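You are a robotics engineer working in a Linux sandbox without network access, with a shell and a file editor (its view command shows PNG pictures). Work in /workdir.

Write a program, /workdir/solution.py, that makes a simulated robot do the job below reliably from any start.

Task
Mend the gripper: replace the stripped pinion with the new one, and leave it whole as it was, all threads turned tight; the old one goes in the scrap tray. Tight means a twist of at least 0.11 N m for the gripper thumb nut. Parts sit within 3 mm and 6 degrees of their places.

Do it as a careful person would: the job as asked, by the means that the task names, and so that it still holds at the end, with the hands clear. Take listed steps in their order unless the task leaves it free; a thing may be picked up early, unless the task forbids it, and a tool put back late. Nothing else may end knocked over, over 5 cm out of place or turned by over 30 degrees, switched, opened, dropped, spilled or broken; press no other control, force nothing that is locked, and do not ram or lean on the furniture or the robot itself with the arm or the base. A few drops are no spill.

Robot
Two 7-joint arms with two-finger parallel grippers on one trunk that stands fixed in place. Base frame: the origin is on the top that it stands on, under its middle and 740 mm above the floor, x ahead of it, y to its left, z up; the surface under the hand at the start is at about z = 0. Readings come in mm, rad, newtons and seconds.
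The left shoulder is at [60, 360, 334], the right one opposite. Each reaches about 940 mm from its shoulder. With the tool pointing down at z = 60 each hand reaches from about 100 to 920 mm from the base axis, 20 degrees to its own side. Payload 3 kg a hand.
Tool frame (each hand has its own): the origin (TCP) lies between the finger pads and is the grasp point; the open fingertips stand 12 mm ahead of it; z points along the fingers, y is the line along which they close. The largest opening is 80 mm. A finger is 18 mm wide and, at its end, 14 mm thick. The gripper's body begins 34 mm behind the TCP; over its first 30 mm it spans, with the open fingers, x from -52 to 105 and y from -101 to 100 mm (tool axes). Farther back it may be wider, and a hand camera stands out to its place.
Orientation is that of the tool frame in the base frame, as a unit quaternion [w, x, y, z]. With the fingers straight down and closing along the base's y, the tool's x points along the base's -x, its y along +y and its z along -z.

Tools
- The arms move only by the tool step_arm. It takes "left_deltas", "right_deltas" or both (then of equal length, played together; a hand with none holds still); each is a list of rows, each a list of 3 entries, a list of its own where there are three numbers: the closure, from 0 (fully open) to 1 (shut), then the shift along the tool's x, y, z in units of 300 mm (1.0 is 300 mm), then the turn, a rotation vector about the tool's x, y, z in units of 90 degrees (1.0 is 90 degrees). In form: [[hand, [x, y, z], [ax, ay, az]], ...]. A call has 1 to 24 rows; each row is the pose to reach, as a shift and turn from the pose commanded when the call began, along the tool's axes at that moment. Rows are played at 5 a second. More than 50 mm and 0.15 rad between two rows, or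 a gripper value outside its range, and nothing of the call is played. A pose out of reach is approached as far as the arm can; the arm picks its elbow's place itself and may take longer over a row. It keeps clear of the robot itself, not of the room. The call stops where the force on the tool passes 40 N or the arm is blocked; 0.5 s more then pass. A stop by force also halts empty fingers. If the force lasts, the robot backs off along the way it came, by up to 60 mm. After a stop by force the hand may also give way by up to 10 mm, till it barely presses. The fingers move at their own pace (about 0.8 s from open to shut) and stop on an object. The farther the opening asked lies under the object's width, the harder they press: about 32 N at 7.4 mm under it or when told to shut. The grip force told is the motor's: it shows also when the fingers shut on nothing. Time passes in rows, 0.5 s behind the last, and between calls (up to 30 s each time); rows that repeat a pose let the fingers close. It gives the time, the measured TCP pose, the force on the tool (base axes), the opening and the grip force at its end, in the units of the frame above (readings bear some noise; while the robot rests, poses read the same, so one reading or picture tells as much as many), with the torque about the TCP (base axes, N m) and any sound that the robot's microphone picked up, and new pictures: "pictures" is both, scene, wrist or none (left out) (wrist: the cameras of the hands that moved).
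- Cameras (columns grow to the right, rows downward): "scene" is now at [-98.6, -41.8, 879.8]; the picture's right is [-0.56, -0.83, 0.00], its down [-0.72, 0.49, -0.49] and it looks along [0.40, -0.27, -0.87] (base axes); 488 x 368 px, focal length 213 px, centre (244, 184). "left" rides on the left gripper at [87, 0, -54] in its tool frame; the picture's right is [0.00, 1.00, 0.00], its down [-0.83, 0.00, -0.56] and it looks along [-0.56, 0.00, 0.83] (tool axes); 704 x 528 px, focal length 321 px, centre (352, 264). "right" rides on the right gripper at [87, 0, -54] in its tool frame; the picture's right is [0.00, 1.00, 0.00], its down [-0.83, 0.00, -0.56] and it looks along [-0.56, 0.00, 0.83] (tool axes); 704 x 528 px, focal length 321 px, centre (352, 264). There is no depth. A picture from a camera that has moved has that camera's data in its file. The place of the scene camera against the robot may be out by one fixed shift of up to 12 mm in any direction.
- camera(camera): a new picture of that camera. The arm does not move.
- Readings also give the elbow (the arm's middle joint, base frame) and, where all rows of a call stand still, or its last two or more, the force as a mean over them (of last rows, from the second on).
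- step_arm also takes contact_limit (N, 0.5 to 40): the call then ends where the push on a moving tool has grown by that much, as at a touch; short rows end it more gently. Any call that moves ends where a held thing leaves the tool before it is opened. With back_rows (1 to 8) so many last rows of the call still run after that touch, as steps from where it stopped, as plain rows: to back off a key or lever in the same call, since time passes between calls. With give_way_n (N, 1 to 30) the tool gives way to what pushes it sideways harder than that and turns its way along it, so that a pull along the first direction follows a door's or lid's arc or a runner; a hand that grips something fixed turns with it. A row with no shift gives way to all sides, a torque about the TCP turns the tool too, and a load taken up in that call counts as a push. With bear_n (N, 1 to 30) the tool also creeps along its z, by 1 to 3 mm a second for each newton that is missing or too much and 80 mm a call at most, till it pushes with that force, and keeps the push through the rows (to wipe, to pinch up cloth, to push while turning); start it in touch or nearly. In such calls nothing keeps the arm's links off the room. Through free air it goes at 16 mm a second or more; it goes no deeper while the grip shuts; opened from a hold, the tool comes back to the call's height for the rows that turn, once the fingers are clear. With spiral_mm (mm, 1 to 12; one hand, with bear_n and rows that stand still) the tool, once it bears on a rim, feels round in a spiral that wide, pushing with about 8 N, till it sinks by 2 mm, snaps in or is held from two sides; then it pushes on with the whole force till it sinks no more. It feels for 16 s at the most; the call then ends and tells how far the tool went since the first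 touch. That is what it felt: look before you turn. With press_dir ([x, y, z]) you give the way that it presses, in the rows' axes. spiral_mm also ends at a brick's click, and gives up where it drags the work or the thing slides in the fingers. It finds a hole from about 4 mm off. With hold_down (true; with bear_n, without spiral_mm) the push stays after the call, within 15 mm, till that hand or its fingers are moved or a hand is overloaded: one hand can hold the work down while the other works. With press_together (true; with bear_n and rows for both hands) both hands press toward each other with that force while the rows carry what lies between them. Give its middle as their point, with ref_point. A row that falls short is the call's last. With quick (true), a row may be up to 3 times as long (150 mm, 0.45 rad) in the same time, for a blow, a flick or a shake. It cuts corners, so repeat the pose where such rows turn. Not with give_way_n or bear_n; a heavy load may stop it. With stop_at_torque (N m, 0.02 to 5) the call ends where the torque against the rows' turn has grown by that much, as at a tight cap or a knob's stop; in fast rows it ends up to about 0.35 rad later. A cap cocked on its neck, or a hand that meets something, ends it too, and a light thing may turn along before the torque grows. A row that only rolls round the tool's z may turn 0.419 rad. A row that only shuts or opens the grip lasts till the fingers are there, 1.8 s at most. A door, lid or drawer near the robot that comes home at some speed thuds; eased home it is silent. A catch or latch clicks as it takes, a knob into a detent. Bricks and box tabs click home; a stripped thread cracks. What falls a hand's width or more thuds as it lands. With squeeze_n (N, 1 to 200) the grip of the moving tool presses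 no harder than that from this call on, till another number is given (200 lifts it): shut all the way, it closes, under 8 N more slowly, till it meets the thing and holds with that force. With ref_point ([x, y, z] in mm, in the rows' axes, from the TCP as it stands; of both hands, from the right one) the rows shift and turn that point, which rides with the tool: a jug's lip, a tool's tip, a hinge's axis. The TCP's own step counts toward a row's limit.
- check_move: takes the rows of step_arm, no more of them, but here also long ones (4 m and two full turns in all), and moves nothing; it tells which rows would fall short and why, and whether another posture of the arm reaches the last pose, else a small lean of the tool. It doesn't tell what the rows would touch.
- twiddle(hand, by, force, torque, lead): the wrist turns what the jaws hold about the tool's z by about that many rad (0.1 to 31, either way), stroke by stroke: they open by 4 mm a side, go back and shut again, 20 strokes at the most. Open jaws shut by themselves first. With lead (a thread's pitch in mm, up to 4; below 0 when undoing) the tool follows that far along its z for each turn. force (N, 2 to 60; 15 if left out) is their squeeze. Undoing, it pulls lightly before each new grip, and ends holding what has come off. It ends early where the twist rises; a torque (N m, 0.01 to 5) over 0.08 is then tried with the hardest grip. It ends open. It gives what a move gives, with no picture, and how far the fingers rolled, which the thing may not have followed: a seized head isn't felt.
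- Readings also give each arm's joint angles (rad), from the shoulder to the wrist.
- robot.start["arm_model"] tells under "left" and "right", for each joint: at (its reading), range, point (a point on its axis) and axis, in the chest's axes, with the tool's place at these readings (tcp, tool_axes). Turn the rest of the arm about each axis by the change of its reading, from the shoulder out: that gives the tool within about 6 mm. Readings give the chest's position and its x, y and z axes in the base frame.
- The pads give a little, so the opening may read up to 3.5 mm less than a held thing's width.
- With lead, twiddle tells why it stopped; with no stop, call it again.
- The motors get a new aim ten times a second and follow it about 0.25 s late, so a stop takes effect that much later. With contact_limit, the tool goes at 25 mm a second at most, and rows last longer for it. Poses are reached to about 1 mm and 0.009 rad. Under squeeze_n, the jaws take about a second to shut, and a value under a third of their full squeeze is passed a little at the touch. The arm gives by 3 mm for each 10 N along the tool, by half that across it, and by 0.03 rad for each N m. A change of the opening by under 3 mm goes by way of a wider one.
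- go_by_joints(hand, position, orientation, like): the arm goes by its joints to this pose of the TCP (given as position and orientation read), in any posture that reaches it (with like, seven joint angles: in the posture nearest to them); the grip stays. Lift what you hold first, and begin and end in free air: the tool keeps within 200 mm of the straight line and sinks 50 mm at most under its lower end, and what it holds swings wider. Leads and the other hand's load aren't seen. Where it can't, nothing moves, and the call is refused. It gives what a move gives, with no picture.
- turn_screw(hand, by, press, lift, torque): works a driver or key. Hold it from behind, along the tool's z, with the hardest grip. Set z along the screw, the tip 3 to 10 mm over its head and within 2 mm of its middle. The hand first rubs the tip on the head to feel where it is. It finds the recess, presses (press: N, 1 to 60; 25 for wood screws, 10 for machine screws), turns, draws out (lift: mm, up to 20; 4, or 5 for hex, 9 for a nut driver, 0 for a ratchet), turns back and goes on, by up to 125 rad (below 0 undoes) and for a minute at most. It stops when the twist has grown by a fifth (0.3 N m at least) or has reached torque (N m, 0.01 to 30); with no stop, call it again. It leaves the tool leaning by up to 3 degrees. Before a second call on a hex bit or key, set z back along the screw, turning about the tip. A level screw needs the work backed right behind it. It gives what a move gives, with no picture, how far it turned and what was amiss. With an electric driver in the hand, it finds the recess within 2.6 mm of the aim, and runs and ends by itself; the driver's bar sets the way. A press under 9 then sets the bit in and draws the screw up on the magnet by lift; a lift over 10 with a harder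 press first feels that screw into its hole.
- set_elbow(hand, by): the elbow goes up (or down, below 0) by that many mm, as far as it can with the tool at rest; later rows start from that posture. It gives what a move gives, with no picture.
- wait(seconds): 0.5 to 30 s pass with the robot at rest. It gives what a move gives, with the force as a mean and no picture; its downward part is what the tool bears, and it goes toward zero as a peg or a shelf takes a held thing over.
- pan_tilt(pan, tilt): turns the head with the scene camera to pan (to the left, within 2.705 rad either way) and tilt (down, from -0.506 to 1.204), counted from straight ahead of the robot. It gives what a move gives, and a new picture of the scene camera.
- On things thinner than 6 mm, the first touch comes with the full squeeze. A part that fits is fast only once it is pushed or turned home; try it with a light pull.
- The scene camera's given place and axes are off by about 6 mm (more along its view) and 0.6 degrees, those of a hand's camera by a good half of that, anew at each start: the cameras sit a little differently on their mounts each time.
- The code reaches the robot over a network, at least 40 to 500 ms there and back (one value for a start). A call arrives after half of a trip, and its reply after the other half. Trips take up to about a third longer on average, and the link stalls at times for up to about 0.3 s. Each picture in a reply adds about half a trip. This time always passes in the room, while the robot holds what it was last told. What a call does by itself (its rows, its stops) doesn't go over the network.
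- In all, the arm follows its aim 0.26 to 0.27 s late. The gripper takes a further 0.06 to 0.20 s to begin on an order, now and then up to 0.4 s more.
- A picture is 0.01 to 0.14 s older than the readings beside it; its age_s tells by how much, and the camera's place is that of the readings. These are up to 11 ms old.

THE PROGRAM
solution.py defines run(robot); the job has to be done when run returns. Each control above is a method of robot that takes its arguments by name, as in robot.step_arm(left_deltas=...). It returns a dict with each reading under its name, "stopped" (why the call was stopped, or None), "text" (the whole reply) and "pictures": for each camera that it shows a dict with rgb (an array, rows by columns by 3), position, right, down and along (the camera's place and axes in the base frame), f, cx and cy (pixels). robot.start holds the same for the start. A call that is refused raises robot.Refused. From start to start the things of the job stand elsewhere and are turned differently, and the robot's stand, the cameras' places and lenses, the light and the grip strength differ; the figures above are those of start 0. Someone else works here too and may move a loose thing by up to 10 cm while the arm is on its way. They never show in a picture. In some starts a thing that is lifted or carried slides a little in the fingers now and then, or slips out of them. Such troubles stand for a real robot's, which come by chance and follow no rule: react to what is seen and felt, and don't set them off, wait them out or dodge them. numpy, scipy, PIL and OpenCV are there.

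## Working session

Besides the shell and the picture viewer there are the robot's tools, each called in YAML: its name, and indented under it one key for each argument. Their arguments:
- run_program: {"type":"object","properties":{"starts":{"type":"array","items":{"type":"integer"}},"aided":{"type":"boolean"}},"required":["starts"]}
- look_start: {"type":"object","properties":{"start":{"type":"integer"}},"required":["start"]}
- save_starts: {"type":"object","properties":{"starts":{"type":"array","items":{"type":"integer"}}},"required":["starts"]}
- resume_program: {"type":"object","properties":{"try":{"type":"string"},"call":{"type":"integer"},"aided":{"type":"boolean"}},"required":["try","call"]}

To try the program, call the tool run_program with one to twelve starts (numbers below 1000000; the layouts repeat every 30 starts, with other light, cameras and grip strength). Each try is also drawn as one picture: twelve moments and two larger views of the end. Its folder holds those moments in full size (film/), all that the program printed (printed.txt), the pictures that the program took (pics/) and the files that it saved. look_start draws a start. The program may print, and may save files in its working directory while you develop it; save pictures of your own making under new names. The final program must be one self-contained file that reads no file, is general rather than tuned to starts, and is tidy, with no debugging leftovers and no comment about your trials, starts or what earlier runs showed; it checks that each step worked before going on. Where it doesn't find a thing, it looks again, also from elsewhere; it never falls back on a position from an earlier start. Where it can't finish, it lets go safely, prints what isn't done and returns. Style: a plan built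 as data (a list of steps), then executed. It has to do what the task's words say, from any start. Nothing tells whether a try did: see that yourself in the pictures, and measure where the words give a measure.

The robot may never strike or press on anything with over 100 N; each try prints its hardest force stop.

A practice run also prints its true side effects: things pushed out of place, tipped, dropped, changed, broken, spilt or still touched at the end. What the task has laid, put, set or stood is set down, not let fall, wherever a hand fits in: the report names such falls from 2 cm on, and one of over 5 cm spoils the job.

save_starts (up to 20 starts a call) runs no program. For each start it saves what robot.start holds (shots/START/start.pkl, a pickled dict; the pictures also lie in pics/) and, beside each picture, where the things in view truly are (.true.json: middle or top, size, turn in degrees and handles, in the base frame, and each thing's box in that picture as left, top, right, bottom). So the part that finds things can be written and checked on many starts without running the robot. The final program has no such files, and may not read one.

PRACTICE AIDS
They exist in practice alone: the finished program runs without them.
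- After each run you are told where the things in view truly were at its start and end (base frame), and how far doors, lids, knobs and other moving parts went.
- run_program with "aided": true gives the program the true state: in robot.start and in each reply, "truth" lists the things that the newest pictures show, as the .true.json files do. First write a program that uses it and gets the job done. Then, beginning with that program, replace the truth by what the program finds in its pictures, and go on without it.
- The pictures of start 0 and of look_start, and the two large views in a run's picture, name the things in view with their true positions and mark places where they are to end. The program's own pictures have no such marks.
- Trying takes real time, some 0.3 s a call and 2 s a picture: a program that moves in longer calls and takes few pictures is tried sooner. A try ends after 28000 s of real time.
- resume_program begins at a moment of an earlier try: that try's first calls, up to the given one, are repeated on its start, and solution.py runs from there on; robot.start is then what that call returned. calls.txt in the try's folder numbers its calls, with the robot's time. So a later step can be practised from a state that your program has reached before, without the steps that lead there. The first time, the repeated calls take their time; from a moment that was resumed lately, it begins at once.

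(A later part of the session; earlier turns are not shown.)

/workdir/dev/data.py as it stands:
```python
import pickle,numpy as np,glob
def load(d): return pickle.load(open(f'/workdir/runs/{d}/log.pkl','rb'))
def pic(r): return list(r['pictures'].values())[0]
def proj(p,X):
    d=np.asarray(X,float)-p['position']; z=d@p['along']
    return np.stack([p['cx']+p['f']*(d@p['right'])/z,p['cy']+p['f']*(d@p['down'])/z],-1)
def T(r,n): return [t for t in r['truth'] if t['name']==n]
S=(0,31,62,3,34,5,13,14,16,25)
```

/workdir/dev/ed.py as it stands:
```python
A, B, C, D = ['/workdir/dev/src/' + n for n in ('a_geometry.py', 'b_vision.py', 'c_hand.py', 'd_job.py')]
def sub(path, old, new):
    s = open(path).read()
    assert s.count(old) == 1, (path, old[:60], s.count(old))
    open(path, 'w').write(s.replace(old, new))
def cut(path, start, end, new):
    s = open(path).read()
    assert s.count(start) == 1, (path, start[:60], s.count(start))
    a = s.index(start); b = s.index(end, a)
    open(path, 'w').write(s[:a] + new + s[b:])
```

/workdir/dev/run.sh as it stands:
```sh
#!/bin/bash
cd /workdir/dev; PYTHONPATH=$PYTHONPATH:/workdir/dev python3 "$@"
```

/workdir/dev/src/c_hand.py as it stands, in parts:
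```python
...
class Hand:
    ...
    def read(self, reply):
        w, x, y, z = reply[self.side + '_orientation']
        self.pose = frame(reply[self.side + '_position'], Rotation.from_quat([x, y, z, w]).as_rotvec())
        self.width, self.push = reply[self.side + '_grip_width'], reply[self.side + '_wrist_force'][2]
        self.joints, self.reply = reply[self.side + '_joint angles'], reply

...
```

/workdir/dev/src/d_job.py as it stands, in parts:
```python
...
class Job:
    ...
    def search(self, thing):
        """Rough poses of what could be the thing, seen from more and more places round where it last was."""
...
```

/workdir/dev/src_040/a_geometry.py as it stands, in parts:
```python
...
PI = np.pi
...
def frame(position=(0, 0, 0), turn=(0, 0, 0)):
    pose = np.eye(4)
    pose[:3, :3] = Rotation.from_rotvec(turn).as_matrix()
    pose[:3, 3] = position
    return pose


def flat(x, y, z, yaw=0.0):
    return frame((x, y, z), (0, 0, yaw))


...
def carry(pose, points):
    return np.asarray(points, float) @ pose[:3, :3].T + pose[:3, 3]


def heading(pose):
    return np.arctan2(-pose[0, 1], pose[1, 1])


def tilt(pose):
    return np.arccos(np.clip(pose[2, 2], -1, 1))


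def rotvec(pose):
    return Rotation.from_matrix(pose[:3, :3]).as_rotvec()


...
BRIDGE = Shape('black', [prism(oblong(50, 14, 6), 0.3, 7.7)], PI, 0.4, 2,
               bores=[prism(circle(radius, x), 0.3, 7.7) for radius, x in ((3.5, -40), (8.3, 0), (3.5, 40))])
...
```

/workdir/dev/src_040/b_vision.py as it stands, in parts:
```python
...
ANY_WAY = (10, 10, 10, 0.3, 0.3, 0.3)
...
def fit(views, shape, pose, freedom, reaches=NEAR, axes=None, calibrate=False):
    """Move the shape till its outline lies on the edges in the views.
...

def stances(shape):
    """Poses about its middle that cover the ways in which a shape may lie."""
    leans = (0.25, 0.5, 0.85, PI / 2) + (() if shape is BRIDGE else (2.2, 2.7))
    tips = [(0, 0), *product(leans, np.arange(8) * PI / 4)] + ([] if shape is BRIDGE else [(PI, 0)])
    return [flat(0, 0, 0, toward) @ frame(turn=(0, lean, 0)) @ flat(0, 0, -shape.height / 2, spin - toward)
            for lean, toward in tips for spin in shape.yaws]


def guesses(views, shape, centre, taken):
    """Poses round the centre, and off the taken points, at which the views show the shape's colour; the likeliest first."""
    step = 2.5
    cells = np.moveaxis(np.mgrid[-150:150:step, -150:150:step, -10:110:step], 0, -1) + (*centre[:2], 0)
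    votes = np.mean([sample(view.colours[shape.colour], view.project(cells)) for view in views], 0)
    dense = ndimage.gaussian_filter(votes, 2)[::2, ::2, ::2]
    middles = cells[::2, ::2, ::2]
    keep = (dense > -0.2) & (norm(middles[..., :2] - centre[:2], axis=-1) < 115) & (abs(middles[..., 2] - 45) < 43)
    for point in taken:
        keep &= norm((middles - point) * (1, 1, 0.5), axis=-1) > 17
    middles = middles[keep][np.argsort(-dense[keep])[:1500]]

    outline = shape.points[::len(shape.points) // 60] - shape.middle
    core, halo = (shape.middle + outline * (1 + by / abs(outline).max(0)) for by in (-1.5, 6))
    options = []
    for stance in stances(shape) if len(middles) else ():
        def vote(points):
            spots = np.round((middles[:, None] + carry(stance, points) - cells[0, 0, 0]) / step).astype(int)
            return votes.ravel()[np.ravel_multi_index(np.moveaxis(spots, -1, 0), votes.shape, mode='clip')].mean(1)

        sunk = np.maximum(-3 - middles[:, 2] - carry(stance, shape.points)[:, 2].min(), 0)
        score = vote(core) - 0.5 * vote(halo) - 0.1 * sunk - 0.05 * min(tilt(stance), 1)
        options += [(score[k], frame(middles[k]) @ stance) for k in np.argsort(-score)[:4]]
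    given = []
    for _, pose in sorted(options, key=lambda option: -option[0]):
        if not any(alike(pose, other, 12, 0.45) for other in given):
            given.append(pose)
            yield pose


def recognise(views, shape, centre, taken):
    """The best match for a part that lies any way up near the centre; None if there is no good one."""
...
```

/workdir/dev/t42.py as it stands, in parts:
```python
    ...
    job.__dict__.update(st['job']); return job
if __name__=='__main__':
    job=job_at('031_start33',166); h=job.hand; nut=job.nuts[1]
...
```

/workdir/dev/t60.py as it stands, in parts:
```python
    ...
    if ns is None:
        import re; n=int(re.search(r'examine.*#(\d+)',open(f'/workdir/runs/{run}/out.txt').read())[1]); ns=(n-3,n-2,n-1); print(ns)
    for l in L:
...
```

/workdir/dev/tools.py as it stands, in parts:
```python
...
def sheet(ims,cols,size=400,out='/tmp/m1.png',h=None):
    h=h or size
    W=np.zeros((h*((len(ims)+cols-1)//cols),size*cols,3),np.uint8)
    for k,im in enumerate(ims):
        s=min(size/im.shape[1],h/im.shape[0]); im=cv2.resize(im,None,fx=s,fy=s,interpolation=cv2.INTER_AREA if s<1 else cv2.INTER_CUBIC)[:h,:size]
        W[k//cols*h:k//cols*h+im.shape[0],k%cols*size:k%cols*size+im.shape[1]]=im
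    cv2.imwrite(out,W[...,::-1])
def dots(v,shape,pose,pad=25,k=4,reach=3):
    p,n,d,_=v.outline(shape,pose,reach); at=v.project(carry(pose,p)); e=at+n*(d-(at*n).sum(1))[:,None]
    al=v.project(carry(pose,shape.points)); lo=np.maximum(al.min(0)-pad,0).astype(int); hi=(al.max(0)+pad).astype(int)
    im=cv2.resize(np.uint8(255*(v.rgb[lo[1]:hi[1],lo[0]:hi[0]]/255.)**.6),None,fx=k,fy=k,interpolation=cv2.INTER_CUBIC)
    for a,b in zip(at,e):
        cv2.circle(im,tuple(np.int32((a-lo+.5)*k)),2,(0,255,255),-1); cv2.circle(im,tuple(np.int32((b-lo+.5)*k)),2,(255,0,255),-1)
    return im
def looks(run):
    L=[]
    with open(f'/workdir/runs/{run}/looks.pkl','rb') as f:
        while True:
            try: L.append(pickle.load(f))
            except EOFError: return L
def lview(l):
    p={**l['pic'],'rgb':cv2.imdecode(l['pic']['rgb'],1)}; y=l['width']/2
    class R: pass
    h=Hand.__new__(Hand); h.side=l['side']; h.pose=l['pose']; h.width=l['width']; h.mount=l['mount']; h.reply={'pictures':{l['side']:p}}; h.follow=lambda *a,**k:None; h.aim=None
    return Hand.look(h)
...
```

```bash
cd /workdir/dev; cat > t61.py <<'E'
from tools import *
ims=[]
for run,a,b,c,rel in (('041_start1284',30,33,(305.8,21.9,0),(15.5,0,61)),('041_start1268',27,30,(341.1,-114.5,0),(18.5,-18,61))):
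    L=[l for l in looks(run) if a<=l['n']<=b]; V=[lview(l) for l in L]; H=L[-1]['housing']
    tr=[t for t in L[-1]['truth'] if 'bridge' in t['name']][0]; print(tr)
    true=frame(tr['centre'])@flat(0,0,0,heading(H)+PI/2)@frame(turn=(PI/2,0,0))@frame((0,0,-4))
    m=fit(V,BRIDGE,true,ANY_WAY,axes=frame(carry(true,BRIDGE.middle))); print('from truth',m.quality, carry(m.pose,BRIDGE.middle)-tr['centre'], np.degrees(rotvec(inv(true)@m.pose)))
    for v in V:
        ims.append(dots(v,BRIDGE,m.pose))
    for g in islice(guesses(V,BRIDGE,np.array(c),[]),20):
        print(carry(inv(H)@g,BRIDGE.middle), 'tilt %.0f'%np.degrees(tilt(g)), (inv(H)@g)[:3,0], 'q %.2f'%fit(V,BRIDGE,g,ANY_WAY,axes=frame(carry(g,BRIDGE.middle))).quality)
sheet(ims,4,400)
E
./run.sh t61.py
```

```text
{'name': 'bearing bridge', 'centre': [275.0, 16.0, 61.0], 'size': [28.0, 102.0, 8.0], 'yaw': -171.0, 'tilt': 90, 'foot_top_z': [47.0, 75.0]}
from truth 0.41983471074380163 [-1.2   0.34  0.61] [-0.34 -5.47  0.91]
[15.21 -1.59 60.  ] tilt 49 [-0.18 -0.91  0.38] q 0.18
[15.21 -1.59 60.  ] tilt 14 [-0.08 -0.97  0.21] q 0.12
[22.18 -0.41 45.  ] tilt 49 [-0.34 -0.78  0.53] q 0.13
[19.82 13.54 50.  ] tilt 29 [-0.29 -0.93  0.24] q 0.15
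[12.32 -5.67 55.  ] tilt 29 [-0.06 -0.99 -0.12] q 0.12
[ 17.57 -15.53  45.  ] tilt 49 [-0.16 -0.67  0.73] q 0.10
[15.21 -1.59 50.  ] tilt 29 [ 0.1  -0.94 -0.34] q 0.14
[ 21.65 -18.43  50.  ] tilt 90 [0.29 0.41 0.87] q 0.20
[ 13.5  -12.64  45.  ] tilt 14 [-0.08 -0.97 -0.21] q 0.08
[ 9.42 -9.74 40.  ] tilt 90 [ 0.12 -0.7   0.71] q 0.17
[ 36.78 -23.04  35.  ] tilt 49 [ 0.85 -0.03 -0.53] q 0.11
[15.21 -1.59 50.  ] tilt 49 [-0.03 -0.85  0.53] q 0.09
[ 9.42 -9.74 45.  ] tilt 90 [ 0.12 -0.7   0.71] q 0.14
[ 15.86 -26.58  60.  ] tilt 90 [0.5  0.71 0.5 ] q 0.15
[  3.63 -17.89  50.  ] tilt 49 [-0.03 -0.85 -0.53] q 0.09
[16.39 -8.56 50.  ] tilt 90 [-0.26 -0.04 -0.97] q 0.21
[14.03  5.38 60.  ] tilt 90 [ 0.12 -0.7  -0.71] q 0.10
[ 21.65 -18.43  50.  ] tilt 90 [-0.29 -0.41 -0.87] q 0.21
[ 17.57 -15.53  45.  ] tilt 90 [-0.29 -0.41  0.87] q 0.10
[19.29 -4.48 50.  ] tilt 90 [ 0.14 -0.85 -0.5 ] q 0.15
{'name': 'bearing bridge', 'centre': [326.0, -98.0, 61.0], 'size': [28.0, 102.0, 8.0], 'yaw': -163.0, 'tilt': 90, 'foot_top_z': [46.0, 75.0]}
from truth 0.4827586206896552 [ 0.28 -0.13  0.36] [ 0.25 -3.23 -0.01]
[  6.5  -19.62  40.  ] tilt 90 [0.26 0.83 0.5 ] q 0.16
[ 14.27 -11.58  50.  ] tilt 14 [-0.03 -0.99  0.12] q 0.18
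[ 14.27 -11.58  55.  ] tilt 49 [-0.13 -0.97  0.19] q 0.13
[ 14.54 -27.39  55.  ] tilt 49 [ 0.05 -0.93  0.38] q 0.09
[  8.   -14.85  45.  ] tilt 90 [-0.29 -0.92 -0.26] q 0.20
[ 17.81 -33.66  50.  ] tilt 90 [0.08 0.25 0.97] q 0.14
[ 12.77 -16.35  45.  ] tilt 90 [-0.3  -0.95  0.  ] q 0.15
[ 24.08 -30.39  75.  ] tilt 90 [0.26 0.83 0.5 ] q 0.10
[ 17.54 -17.85  50.  ] tilt 49 [ 0.05 -0.93 -0.38] q 0.14
[ 14.27 -11.58  45.  ] tilt 90 [-0.23  0.44 -0.87] q 0.12
[ 14.27 -11.58  40.  ] tilt 29 [-0.07 -0.99  0.12] q 0.21
[ 22.31 -19.35  55.  ] tilt 14 [-0.03 -0.99  0.12] q 0.09
[ 22.31 -19.35  40.  ] tilt 90 [ 0.21  0.67 -0.71] q 0.14
[11.   -5.31 40.  ] tilt 90 [-0.21 -0.67 -0.71] q 0.13
[11.   -5.31 50.  ] tilt 14 [-0.05 -1.    0.06] q 0.16
[ 16.04 -22.62  50.  ] tilt 90 [-0.12  0.23 -0.97] q 0.10
[ 16.04 -22.62  50.  ] tilt 90 [ 0.12 -0.23  0.97] q 0.09
[ 19.31 -28.89  55.  ] tilt 90 [-0.08 -0.25 -0.97] q 0.16
[ 14.54 -27.39  50.  ] tilt 49 [ 0.11 -0.92  0.38] q 0.11
[ 14.27 -11.58  35.  ] tilt 90 [-0.3  -0.95 -0.  ] q 0.12
```

View /tmp/m1.png

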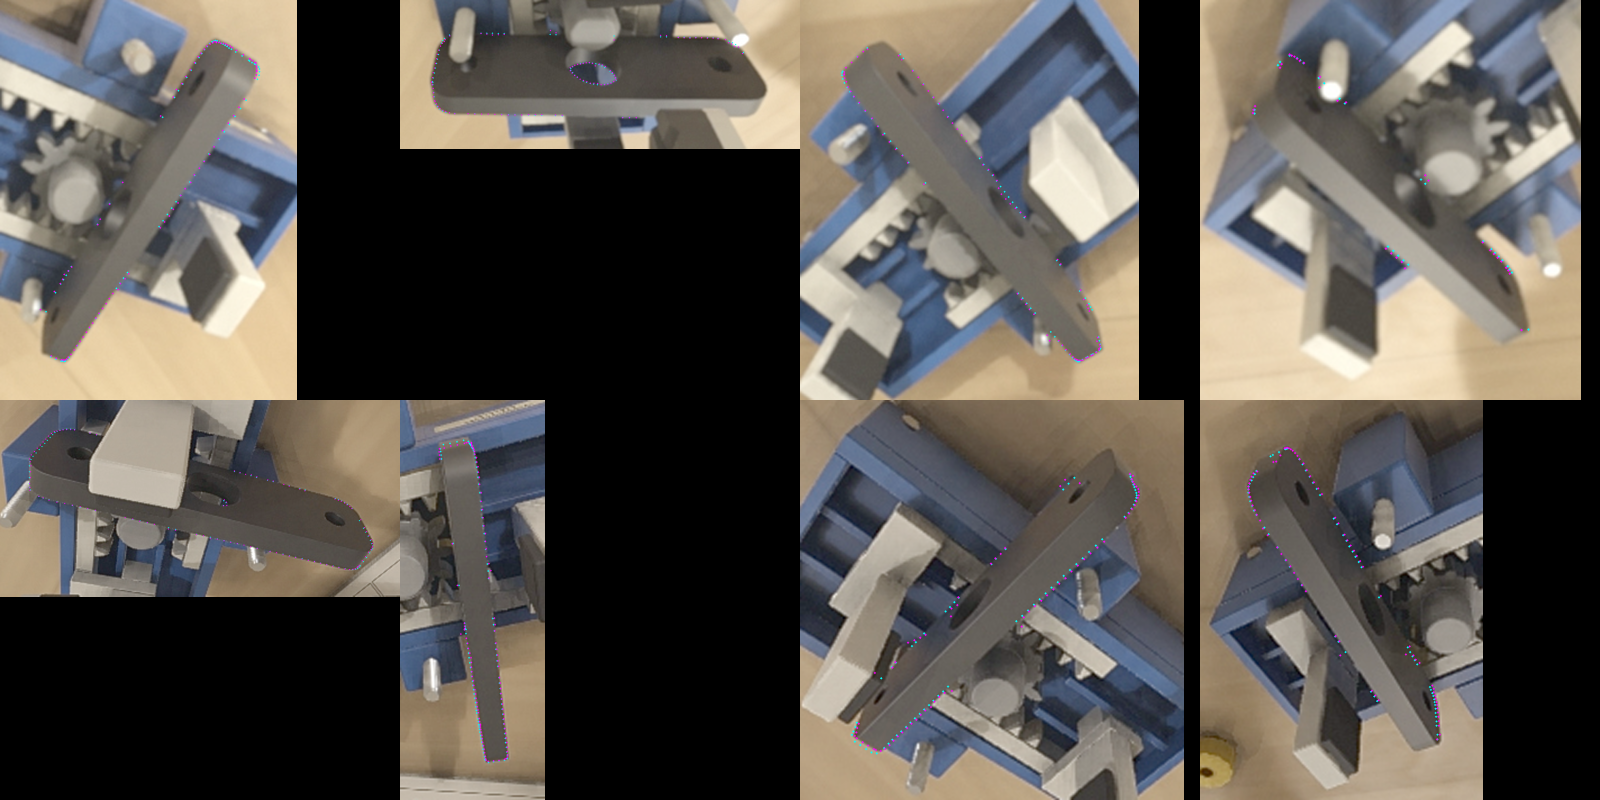

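```bash
cd /workdir/dev; cp -r src src_041; cat > e46.py <<'E'
from ed import *
cut(B,'def stances(shape):','def guesses(','''def stances(shape):
    """Poses about its middle that cover the ways in which a shape may lie."""
    if shape is BRIDGE:
        slopes, rolls = (0, 0.25, -0.25, 0.5, -0.5, 0.85, -0.85), (0, 0.45, -0.45, 0.95, -0.95, PI / 2)
        turns = Rotation.from_euler('ZYX', list(product(shape.yaws, slopes, rolls)))
    else:
        tips = [(0, 0), *product(np.arange(8) * PI / 4, (0.25, 0.5, 0.85, PI / 2, 2.2, 2.7)), (0, PI)]
        turns = Rotation.from_euler('ZYZ', [(toward, lean, spin - toward) for toward, lean in tips for spin in shape.yaws])
    return [frame(turn=turn) @ frame(-shape.middle) for turn in turns.as_rotvec()]


''')
E
./run.sh e46.py
cat > t62.py <<'E'
from tools import *
import re,sys
from multiprocessing import Pool
cases=[]
for d in sorted(glob.glob('/workdir/runs/0[34]*_start*')):
    try: T_=open(d+'/out.txt').read().split('\n')
    except: continue
    seen=set()
    for l in T_:
        m=re.search(r'examine bearing bridge \[\s*(\S+)\s+(\S+)\s+\S+\s*\].*-> (True|False) q\S+ #(\d+).*T(\d+) rel\[(.*)\]',l)
        if m:
            rel=tuple(np.round(np.array(m[6].split(),float)/6))
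            if (rel,m[5]) in seen: continue
            seen.add((rel,m[5])); cases.append((d.split('/')[-1],float(m[1]),float(m[2]),m[3],int(m[4]),int(m[5]),m[6]))
BRIDGE.fair=0.2
def go(c):
    run,x,y,res,n,Tl,rel=c
    L=[l for l in looks(run) if n-(2 if res=='True' else 3)<=l['n']<=n]
    if not L: return None
    if res=='False': L=L[:3]
    V=[lview(l) for l in L]; tr=[t for l in L for t in l['truth'] if 'bridge' in t['name']]
    if not tr: return None
    tr=tr[-1]; t0=time.time(); m=recognise(V,BRIDGE,np.array([x,y,0.]),[])
    far=norm(np.array(tr['centre'][:2])-(x,y))
    return '%s #%d %s T%d rel[%s] far%.0f -> '%(run,n,res,Tl,re.sub(' +',' ',rel),far)+('none' if m is None else 'q%.2f err%.1f tilt%.0f'%(m.quality,norm(carry(m.pose,BRIDGE.middle)-tr['centre']),np.degrees(tilt(m.pose))))+' %.0fs'%(time.time()-t0)
if __name__=='__main__':
    print(len(cases))
    with Pool(4) as p:
        for r in p.imap(go,cases):
            if r: print(r,flush=True)
E
nproc; OMP_NUM_THREADS=1 timeout 560 ./run.sh t62.py
```

```text
2
58
030_start10 #25 False T90 rel[-27. 20. 60.] far37 -> q0.30 err4.7 tilt89 10s
030_start10 #41 True T90 rel[-28. 21. 60.] far37 -> q0.51 err1.4 tilt90 10s
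030_start6 #24 True T0 rel[ 1. -5. 71.] far27 -> q0.54 err1.3 tilt0 10s
030_start9 #26 True T180 rel[27. 0. 51.] far36 -> q0.71 err0.8 tilt0 10s
032_start10 #25 False T8 rel[ 1. -15. 67.] far27 -> q0.43 err1.6 tilt7 10s
032_start10 #43 True T35 rel[-31. -71. 32.] far31 -> q0.57 err1.1 tilt35 11s
032_start6 #24 True T180 rel[ -31. -105. 4.] far30 -> q0.62 err1.3 tilt0 11s
032_start6 #29 True T180 rel[132. 95. 4.] far1 -> q0.70 err1.7 tilt1 9s
032_start6 #34 True T90 rel[-24. -98. 14.] far24 -> q0.35 err8.0 tilt66 9s
032_start9 #25 True T180 rel[26. 1. 51.] far35 -> q0.69 err0.9 tilt0 9s
033_start10 #30 True T8 rel[ 0. 14. 68.] far31 -> q0.57 err1.0 tilt8 10s
033_start10 #41 True T8 rel[ -0. -31. 69.] far28 -> q0.34 err1.4 tilt8 10s
033_start10 #50 False T17 rel[ 0. -45. 53.] far21 -> q0.41 err1.7 tilt17 11s
033_start10 #68 True T0 rel[-29. -75. 4.] far29 -> q0.62 err0.8 tilt1 11s
033_start6 #28 True T0 rel[ 53. -92. 4.] far0 -> q0.73 err1.0 tilt0 11s
033_start6 #32 True T0 rel[ 53. -93. 4.] far1 -> q0.69 err0.7 tilt0 11s
033_start6 #43 True T0 rel[-18. -87. 4.] far20 -> q0.74 err1.4 tilt1 11s
033_start6 #57 True T180 rel[27. 4. 51.] far35 -> none 11s
033_start6 #68 True T0 rel[ 4. -127. 4.] far1 -> q0.69 err1.4 tilt0 11s
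033_start9 #28 True T0 rel[ 1. 0. 51.] far28 -> q0.54 err0.6 tilt1 10s
033_start9 #33 True T61 rel[-8. 1. 63.] far27 -> q0.46 err0.8 tilt61 10s
033_start9 #39 False T90 rel[-152. -358. 14.] far15 -> q0.50 err1.1 tilt83 5s
033_start9 #66 True T90 rel[-155. -358. 14.] far15 -> q0.50 err2.7 tilt80 6s
033_start9 #78 False T90 rel[-112. -342. 14.] far1 -> q0.48 err7.3 tilt71 6s
033_start9 #104 True T90 rel[ -94. -332. 14.] far11 -> q0.48 err5.8 tilt61 6s
033_start9 #109 True T90 rel[ -92. -338. 14.] far11 -> q0.44 err2.0 tilt83 7s
033_start9 #114 True T90 rel[ -93. -335. 14.] far12 -> q0.51 err2.0 tilt90 7s
033_start9 #144 True T90 rel[ -98. -341. 14.] far12 -> q0.74 err0.9 tilt90 8s
036_start9 #3 True T61 rel[-8. 2. 63.] far27 -> q0.44 err0.8 tilt61 11s
036_start9 #9 True T180 rel[-207. -352. 4.] far16 -> q0.72 err1.1 tilt0 9s
038_start1204 #27 True T0 rel[316. -7. 4.] far1 -> q0.69 err0.6 tilt0 10s
038_start1204 #47 True T0 rel[317. -3. 4.] far23 -> q0.73 err0.6 tilt0 10s
038_start1211 #31 True T0 rel[ 19. -21. 51.] far1 -> q0.52 err0.5 tilt1 10s
038_start1211 #58 True T0 rel[255. 130. 4.] far18 -> q0.72 err0.7 tilt0 9s
038_start1212 #27 True T0 rel[-42. -56. 4.] far20 -> q0.45 err0.5 tilt3 9s
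038_start1212 #78 False T0 rel[-36. -57. 4.] far0 -> q0.40 err40.9 tilt59 10s
038_start1212 #147 False T0 rel[-29. -59. 4.] far2 -> q0.38 err44.5 tilt56 10s
038_start1218 #24 True T0 rel[ 292. -114. 4.] far29 -> q0.68 err1.0 tilt3 9s
040_start1242 #47 True T0 rel[ 452. -123. 4.] far0 -> q0.78 err0.4 tilt1 9s
040_start1244 #49 True T0 rel[167. 146. 4.] far27 -> q0.67 err0.6 tilt1 9s
040_start1255 #29 True T0 rel[ -14. -198. 4.] far1 -> q0.75 err0.9 tilt4 9s
041_start1260 #34 True T0 rel[ 0. 0. 51.] far28 -> q0.45 err0.3 tilt3 10s
041_start1260 #39 True T180 rel[ 44. -83. 4.] far44 -> q0.76 err0.7 tilt1 11s
041_start1260 #47 True T180 rel[-0. 0. 51.] far27 -> q0.42 err0.2 tilt2 11s
041_start1260 #52 True T0 rel[25. 0. 51.] far36 -> q0.43 err1.0 tilt0 10s
041_start1262 #30 True T180 rel[ -20. -102. 4.] far21 -> q0.67 err1.0 tilt1 11s
041_start1265 #28 True T180 rel[ 39. -80. 4.] far40 -> q0.61 err1.2 tilt1 10s
041_start1265 #43 True T0 rel[ 17. -123. 4.] far1 -> q0.78 err1.2 tilt1 9s
041_start1265 #51 True T8 rel[ -1. -21. 68.] far30 -> q0.55 err0.5 tilt8 10s
041_start1265 #59 True T0 rel[ 0. 0. 51.] far27 -> q0.51 err0.4 tilt1 10s
041_start1268 #30 False T90 rel[ 19. -18. 61.] far22 -> q0.42 err0.9 tilt90 10s
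041_start1272 #32 True T8 rel[ 0. -14. 67.] far26 -> q0.54 err0.6 tilt7 10s
041_start1272 #40 True T0 rel[-26. 80. 4.] far27 -> q0.73 err0.3 tilt0 11s
041_start1272 #48 True T180 rel[-26. -2. 51.] far36 -> q0.64 err0.8 tilt0 11s
041_start1272 #66 True T0 rel[ 57. -72. 4.] far49 -> q0.63 err0.8 tilt1 11s
041_start1280 #28 True T180 rel[-44. -91. 4.] far45 -> q0.61 err0.9 tilt1 10s
041_start1284 #33 False T90 rel[15. -0. 61.] far31 -> q0.45 err1.6 tilt90 6s
041_start1284 #54 False T90 rel[16. -0. 61.] far31 -> q0.39 err0.8 tilt91 5s
```

```bash
cd /workdir/dev; grep -n "#5[0-9]" ../runs/033_start6/out.txt | cut -c1-200; cat > t63.py <<'E'
from tools import *
ims=[]
for run,a,b,c in (('033_start6',55,57,None),('038_start1212',75,78,None)):
    L=[l for l in looks(run) if a<=l['n']<=b]; V=[lview(l) for l in L]; H=L[-1]['housing']
    tr=[t for l in L for t in l['truth'] if 'bridge' in t['name']][-1]; print(tr)
    true=frame(tr['centre'])@flat(0,0,-4,np.radians(tr['yaw']+90))
    m=fit(V,BRIDGE,true,ANY_WAY,axes=frame(carry(true,BRIDGE.middle))); print('from truth',m.quality, carry(m.pose,BRIDGE.middle)-tr['centre'])
    for v in V:
        ims.append(dots(v,BRIDGE,m.pose))
    for g in islice(guesses(V,BRIDGE,np.array(tr['centre'])+(20,20,0),[]),30):
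        print(carry(inv(H)@g,BRIDGE.middle), 'tilt %.0f'%np.degrees(tilt(g)), (inv(H)@g)[:3,0], 'q %.2f'%fit(V,BRIDGE,g,ANY_WAY,axes=frame(carry(g,BRIDGE.middle))).quality)
sheet(ims,4,400)
E
./run.sh t63.py
```

```text
108: 643.6 c459     track bearing bridge . -> True q0.73 #50 (335.7 -6.8 0.0 y50.3 t0) err[-0.3 -0.8 -0.1] y-1 T0 
111: 663.8 c475     check_hold . -> None q0.52 #51 hold[-33.5  -0.   27.4] err[0.4 0.7 0.5] y0 T0
114: 671.2 c480     track bearing bridge . -> True q0.82 #52 (394.0 -320.1 0.0 y-157.9 t0) err[ 1.  -0.1 -0.2] y0 T0 
118: 702.0 c492     track bearing bridge . -> True q0.84 #53 (394.3 -321.3 0.0 y-157.7 t0) err[ 1.3 -1.3 -0.2] y0 T0 
121: 722.2 c509   track gripper housing . -> True q0.55 #54 (251.9 23.1 0.0 y82.1 t0) err[ 0.9 -0.9  0. ] y0 T0 jaws[-12.5, 15.0]
128: 743.3 c526     track gripper housing . -> True q0.59 #57 (252.2 23.2 0.0 y82.1 t0) err[ 1.2 -0.8  0. ] y0 T0 jaws[-13.6, 16.9]
129: 743.3 c526    examine bearing bridge [276.2  24.6   0. ] -> True q0.59 #57 (253.1 49.2 47.5 y171.0 t1) err[ 1.1 -0.8  0.4] y0 T180 rel[27.  4. 51.] 
132: 751.9 c530     track bearing bridge . -> True q0.61 #58 (252.4 49.2 47.5 y171.4 t1) err[ 0.5 -0.8  0.4] y0 T180 
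135: 772.5 c546     check_hold . -> None q0.60 #59 hold[-22.2   0.   23.8] err[ 3.  -0.3 -1. ] y-0 T179
{'name': 'bearing bridge', 'centre': [252.0, 50.0, 51.0], 'size': [28.0, 102.0, 8.0], 'yaw': 81.0, 'tilt': 180, 'foot_top_z': [47.0, 55.0]}
from truth 0.6859649122807018 [ 1.11 -0.8   0.38]
[ 40.67 -24.72  40.  ] tilt 49 [ 0.65 -0.08 -0.75] q 0.14
[37.24  0.04 35.  ] tilt 56 [ 0.12  0.96 -0.25] q 0.24
[31.6   4.31 40.  ] tilt 38 [ 0.33  0.81 -0.48] q 0.19
[ 36.41 -30.36  40.  ] tilt 54 [ 0.65 -0.08 -0.75] q 0.10
[37.92 -4.91 50.  ] tilt 38 [ 0.54 -0.69 -0.48] q 0.30
[36.55  5.   35.  ] tilt 54 [ 0.14 -0.99  0.  ] q 0.16
[38.61 -9.86 40.  ] tilt 29 [ 0.54 -0.69 -0.48] q 0.19
[ 44.25 -14.13  45.  ] tilt 38 [ 0.54 -0.69 -0.48] q 0.24
[38.61 -9.86 50.  ] tilt 38 [ 0.69  0.54 -0.48] q 0.19
[ 44.25 -14.13  35.  ] tilt 59 [ 0.54 -0.69 -0.48] q 0.23
[25.27 13.53 45.  ] tilt 59 [ 0.33  0.81 -0.48] q 0.12
[37.92 -4.91 35.  ] tilt 29 [ 0.12  0.96 -0.25] q 0.19
[ 35.03 -20.45  45.  ] tilt 67 [ 0.61 -0.25 -0.75] q 0.14
[36.55  5.   35.  ] tilt 29 [ 0.38 -0.89 -0.25] q 0.17
[ 31.46 -31.05  40.  ] tilt 54 [ 0.65  0.09 -0.75] q 0.25
[42.88 -4.22 35.  ] tilt 90 [ 0.54 -0.69 -0.48] q 0.18
[48.52 -8.49 40.  ] tilt 38 [ 0.69  0.54 -0.48] q 0.22
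[48.52 -8.49 25.  ] tilt 90 [ 0.38 -0.89 -0.25] q 0.22
[ 44.94 -19.08  40.  ] tilt 54 [ 0.61 -0.25 -0.75] q 0.09
[47.83 -3.53 20.  ] tilt 29 [ 0.38 -0.89 -0.25] q 0.10
[47.83 -3.53 25.  ] tilt 56 [ 0.38 -0.89 -0.25] q 0.14
[25.95  8.57 55.  ] tilt 26 [ 0.14 -0.99  0.  ] q 0.68
[ 21.55 -32.42  50.  ] tilt 54 [ 0.65  0.09 -0.75] q 0.21
[ 35.72 -25.41  35.  ] tilt 90 [ 0.81 -0.33 -0.48] q 0.14
[30.91  9.26 50.  ] tilt 0 [0.12 0.99 0.  ] q 0.68
[28.16 29.07 45.  ] tilt 54 [ 0.52  0.41 -0.75] q 0.18
[42.19  0.73 35.  ] tilt 90 [ 0.13 -0.96 -0.25] q 0.35
[ 25.13 -21.83  45.  ] tilt 54 [ 0.61  0.26 -0.75] q 0.12
[30.22 14.21 40.  ] tilt 59 [ 0.34 -0.81 -0.48] q 0.18
[41.5   5.68 25.  ] tilt 90 [ 0.12  0.96 -0.25] q 0.17
{'name': 'bearing bridge', 'centre': [353.0, -120.0, 4.0], 'size': [28.0, 102.0, 8.0], 'yaw': -28.0, 'tilt': 0, 'foot_top_z': [0.0, 8.0]}
from truth 0.378099173553719 [-0.14  0.27  1.86]
[-41.27 -57.41  15.  ] tilt 54 [ 0.93 -0.36  0.  ] q 0.35
[-31.39 -55.86  25.  ] tilt 56 [ 0.96 -0.1   0.25] q 0.27
[-32.16 -50.92  35.  ] tilt 59 [ 0.71 -0.52 -0.48] q 0.24
[-40.49 -62.35  15.  ] tilt 90 [ 0.93 -0.36  0.  ] q 0.20
[-36.33 -56.63   5.  ] tilt 0 [ 0.93 -0.36  0.  ] q 0.37
[-26.45 -55.08  25.  ] tilt 56 [ 0.9  -0.35 -0.25] q 0.22
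[-38.66 -41.82  45.  ] tilt 67 [0.6  0.27 0.75] q 0.25
[-42.04 -52.47  15.  ] tilt 26 [ 0.93 -0.36  0.  ] q 0.37
[-43.6  -42.59  40.  ] tilt 54 [0.6  0.27 0.75] q 0.24
[-22.29 -49.37  40.  ] tilt 54 [ 0.27 -0.6  -0.75] q 0.30
[-31.39 -55.86  20.  ] tilt 29 [ 0.96 -0.1   0.25] q 0.21
[-17.35 -48.59  45.  ] tilt 67 [ 0.27 -0.6  -0.75] q 0.21
[-25.67 -60.02  20.  ] tilt 29 [ 0.9  -0.35 -0.25] q 0.19
[-21.51 -54.3   35.  ] tilt 59 [ 0.87 -0.09  0.48] q 0.31
[-41.27 -57.41  10.  ] tilt 26 [ 0.99 -0.11  0.  ] q 0.19
[-36.33 -56.63  25.  ] tilt 90 [ 0.96 -0.1   0.25] q 0.22
[-42.82 -47.53  25.  ] tilt 56 [ 0.78 -0.57 -0.25] q 0.18
[-31.39 -55.86  20.  ] tilt 14 [ 0.9  -0.35  0.25] q 0.36
[-31.39 -55.86  20.  ] tilt 54 [ 0.93 -0.36 -0.  ] q 0.31
[-31.39 -55.86  20.  ] tilt 29 [ 0.9  -0.35  0.25] q 0.29
[-25.67 -60.02  15.  ] tilt 14 [ 0.9  -0.35 -0.25] q 0.24
[ -16.91 -180.12   60.  ] tilt 54 [0.11 0.99 0.  ] q 0.18
[-19.96 -64.18  25.  ] tilt 56 [ 0.9  -0.35  0.25] q 0.32
[-27.22 -50.14  35.  ] tilt 56 [ 0.96 -0.1   0.25] q 0.09
[-21.51 -54.3   35.  ] tilt 38 [ 0.87 -0.09  0.48] q 0.21
[-46.21 -58.19  10.  ] tilt 54 [ 0.93 -0.36 -0.  ] q 0.36
[-32.16 -50.92  35.  ] tilt 38 [ 0.71 -0.52 -0.48] q 0.24
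[-18.12 -43.65  45.  ] tilt 90 [ 0.27 -0.6  -0.75] q 0.12
[-42.04 -52.47  30.  ] tilt 38 [ 0.87 -0.09  0.48] q 0.09
[-31.39 -55.86  25.  ] tilt 90 [ 0.9  -0.35 -0.25] q 0.24
```

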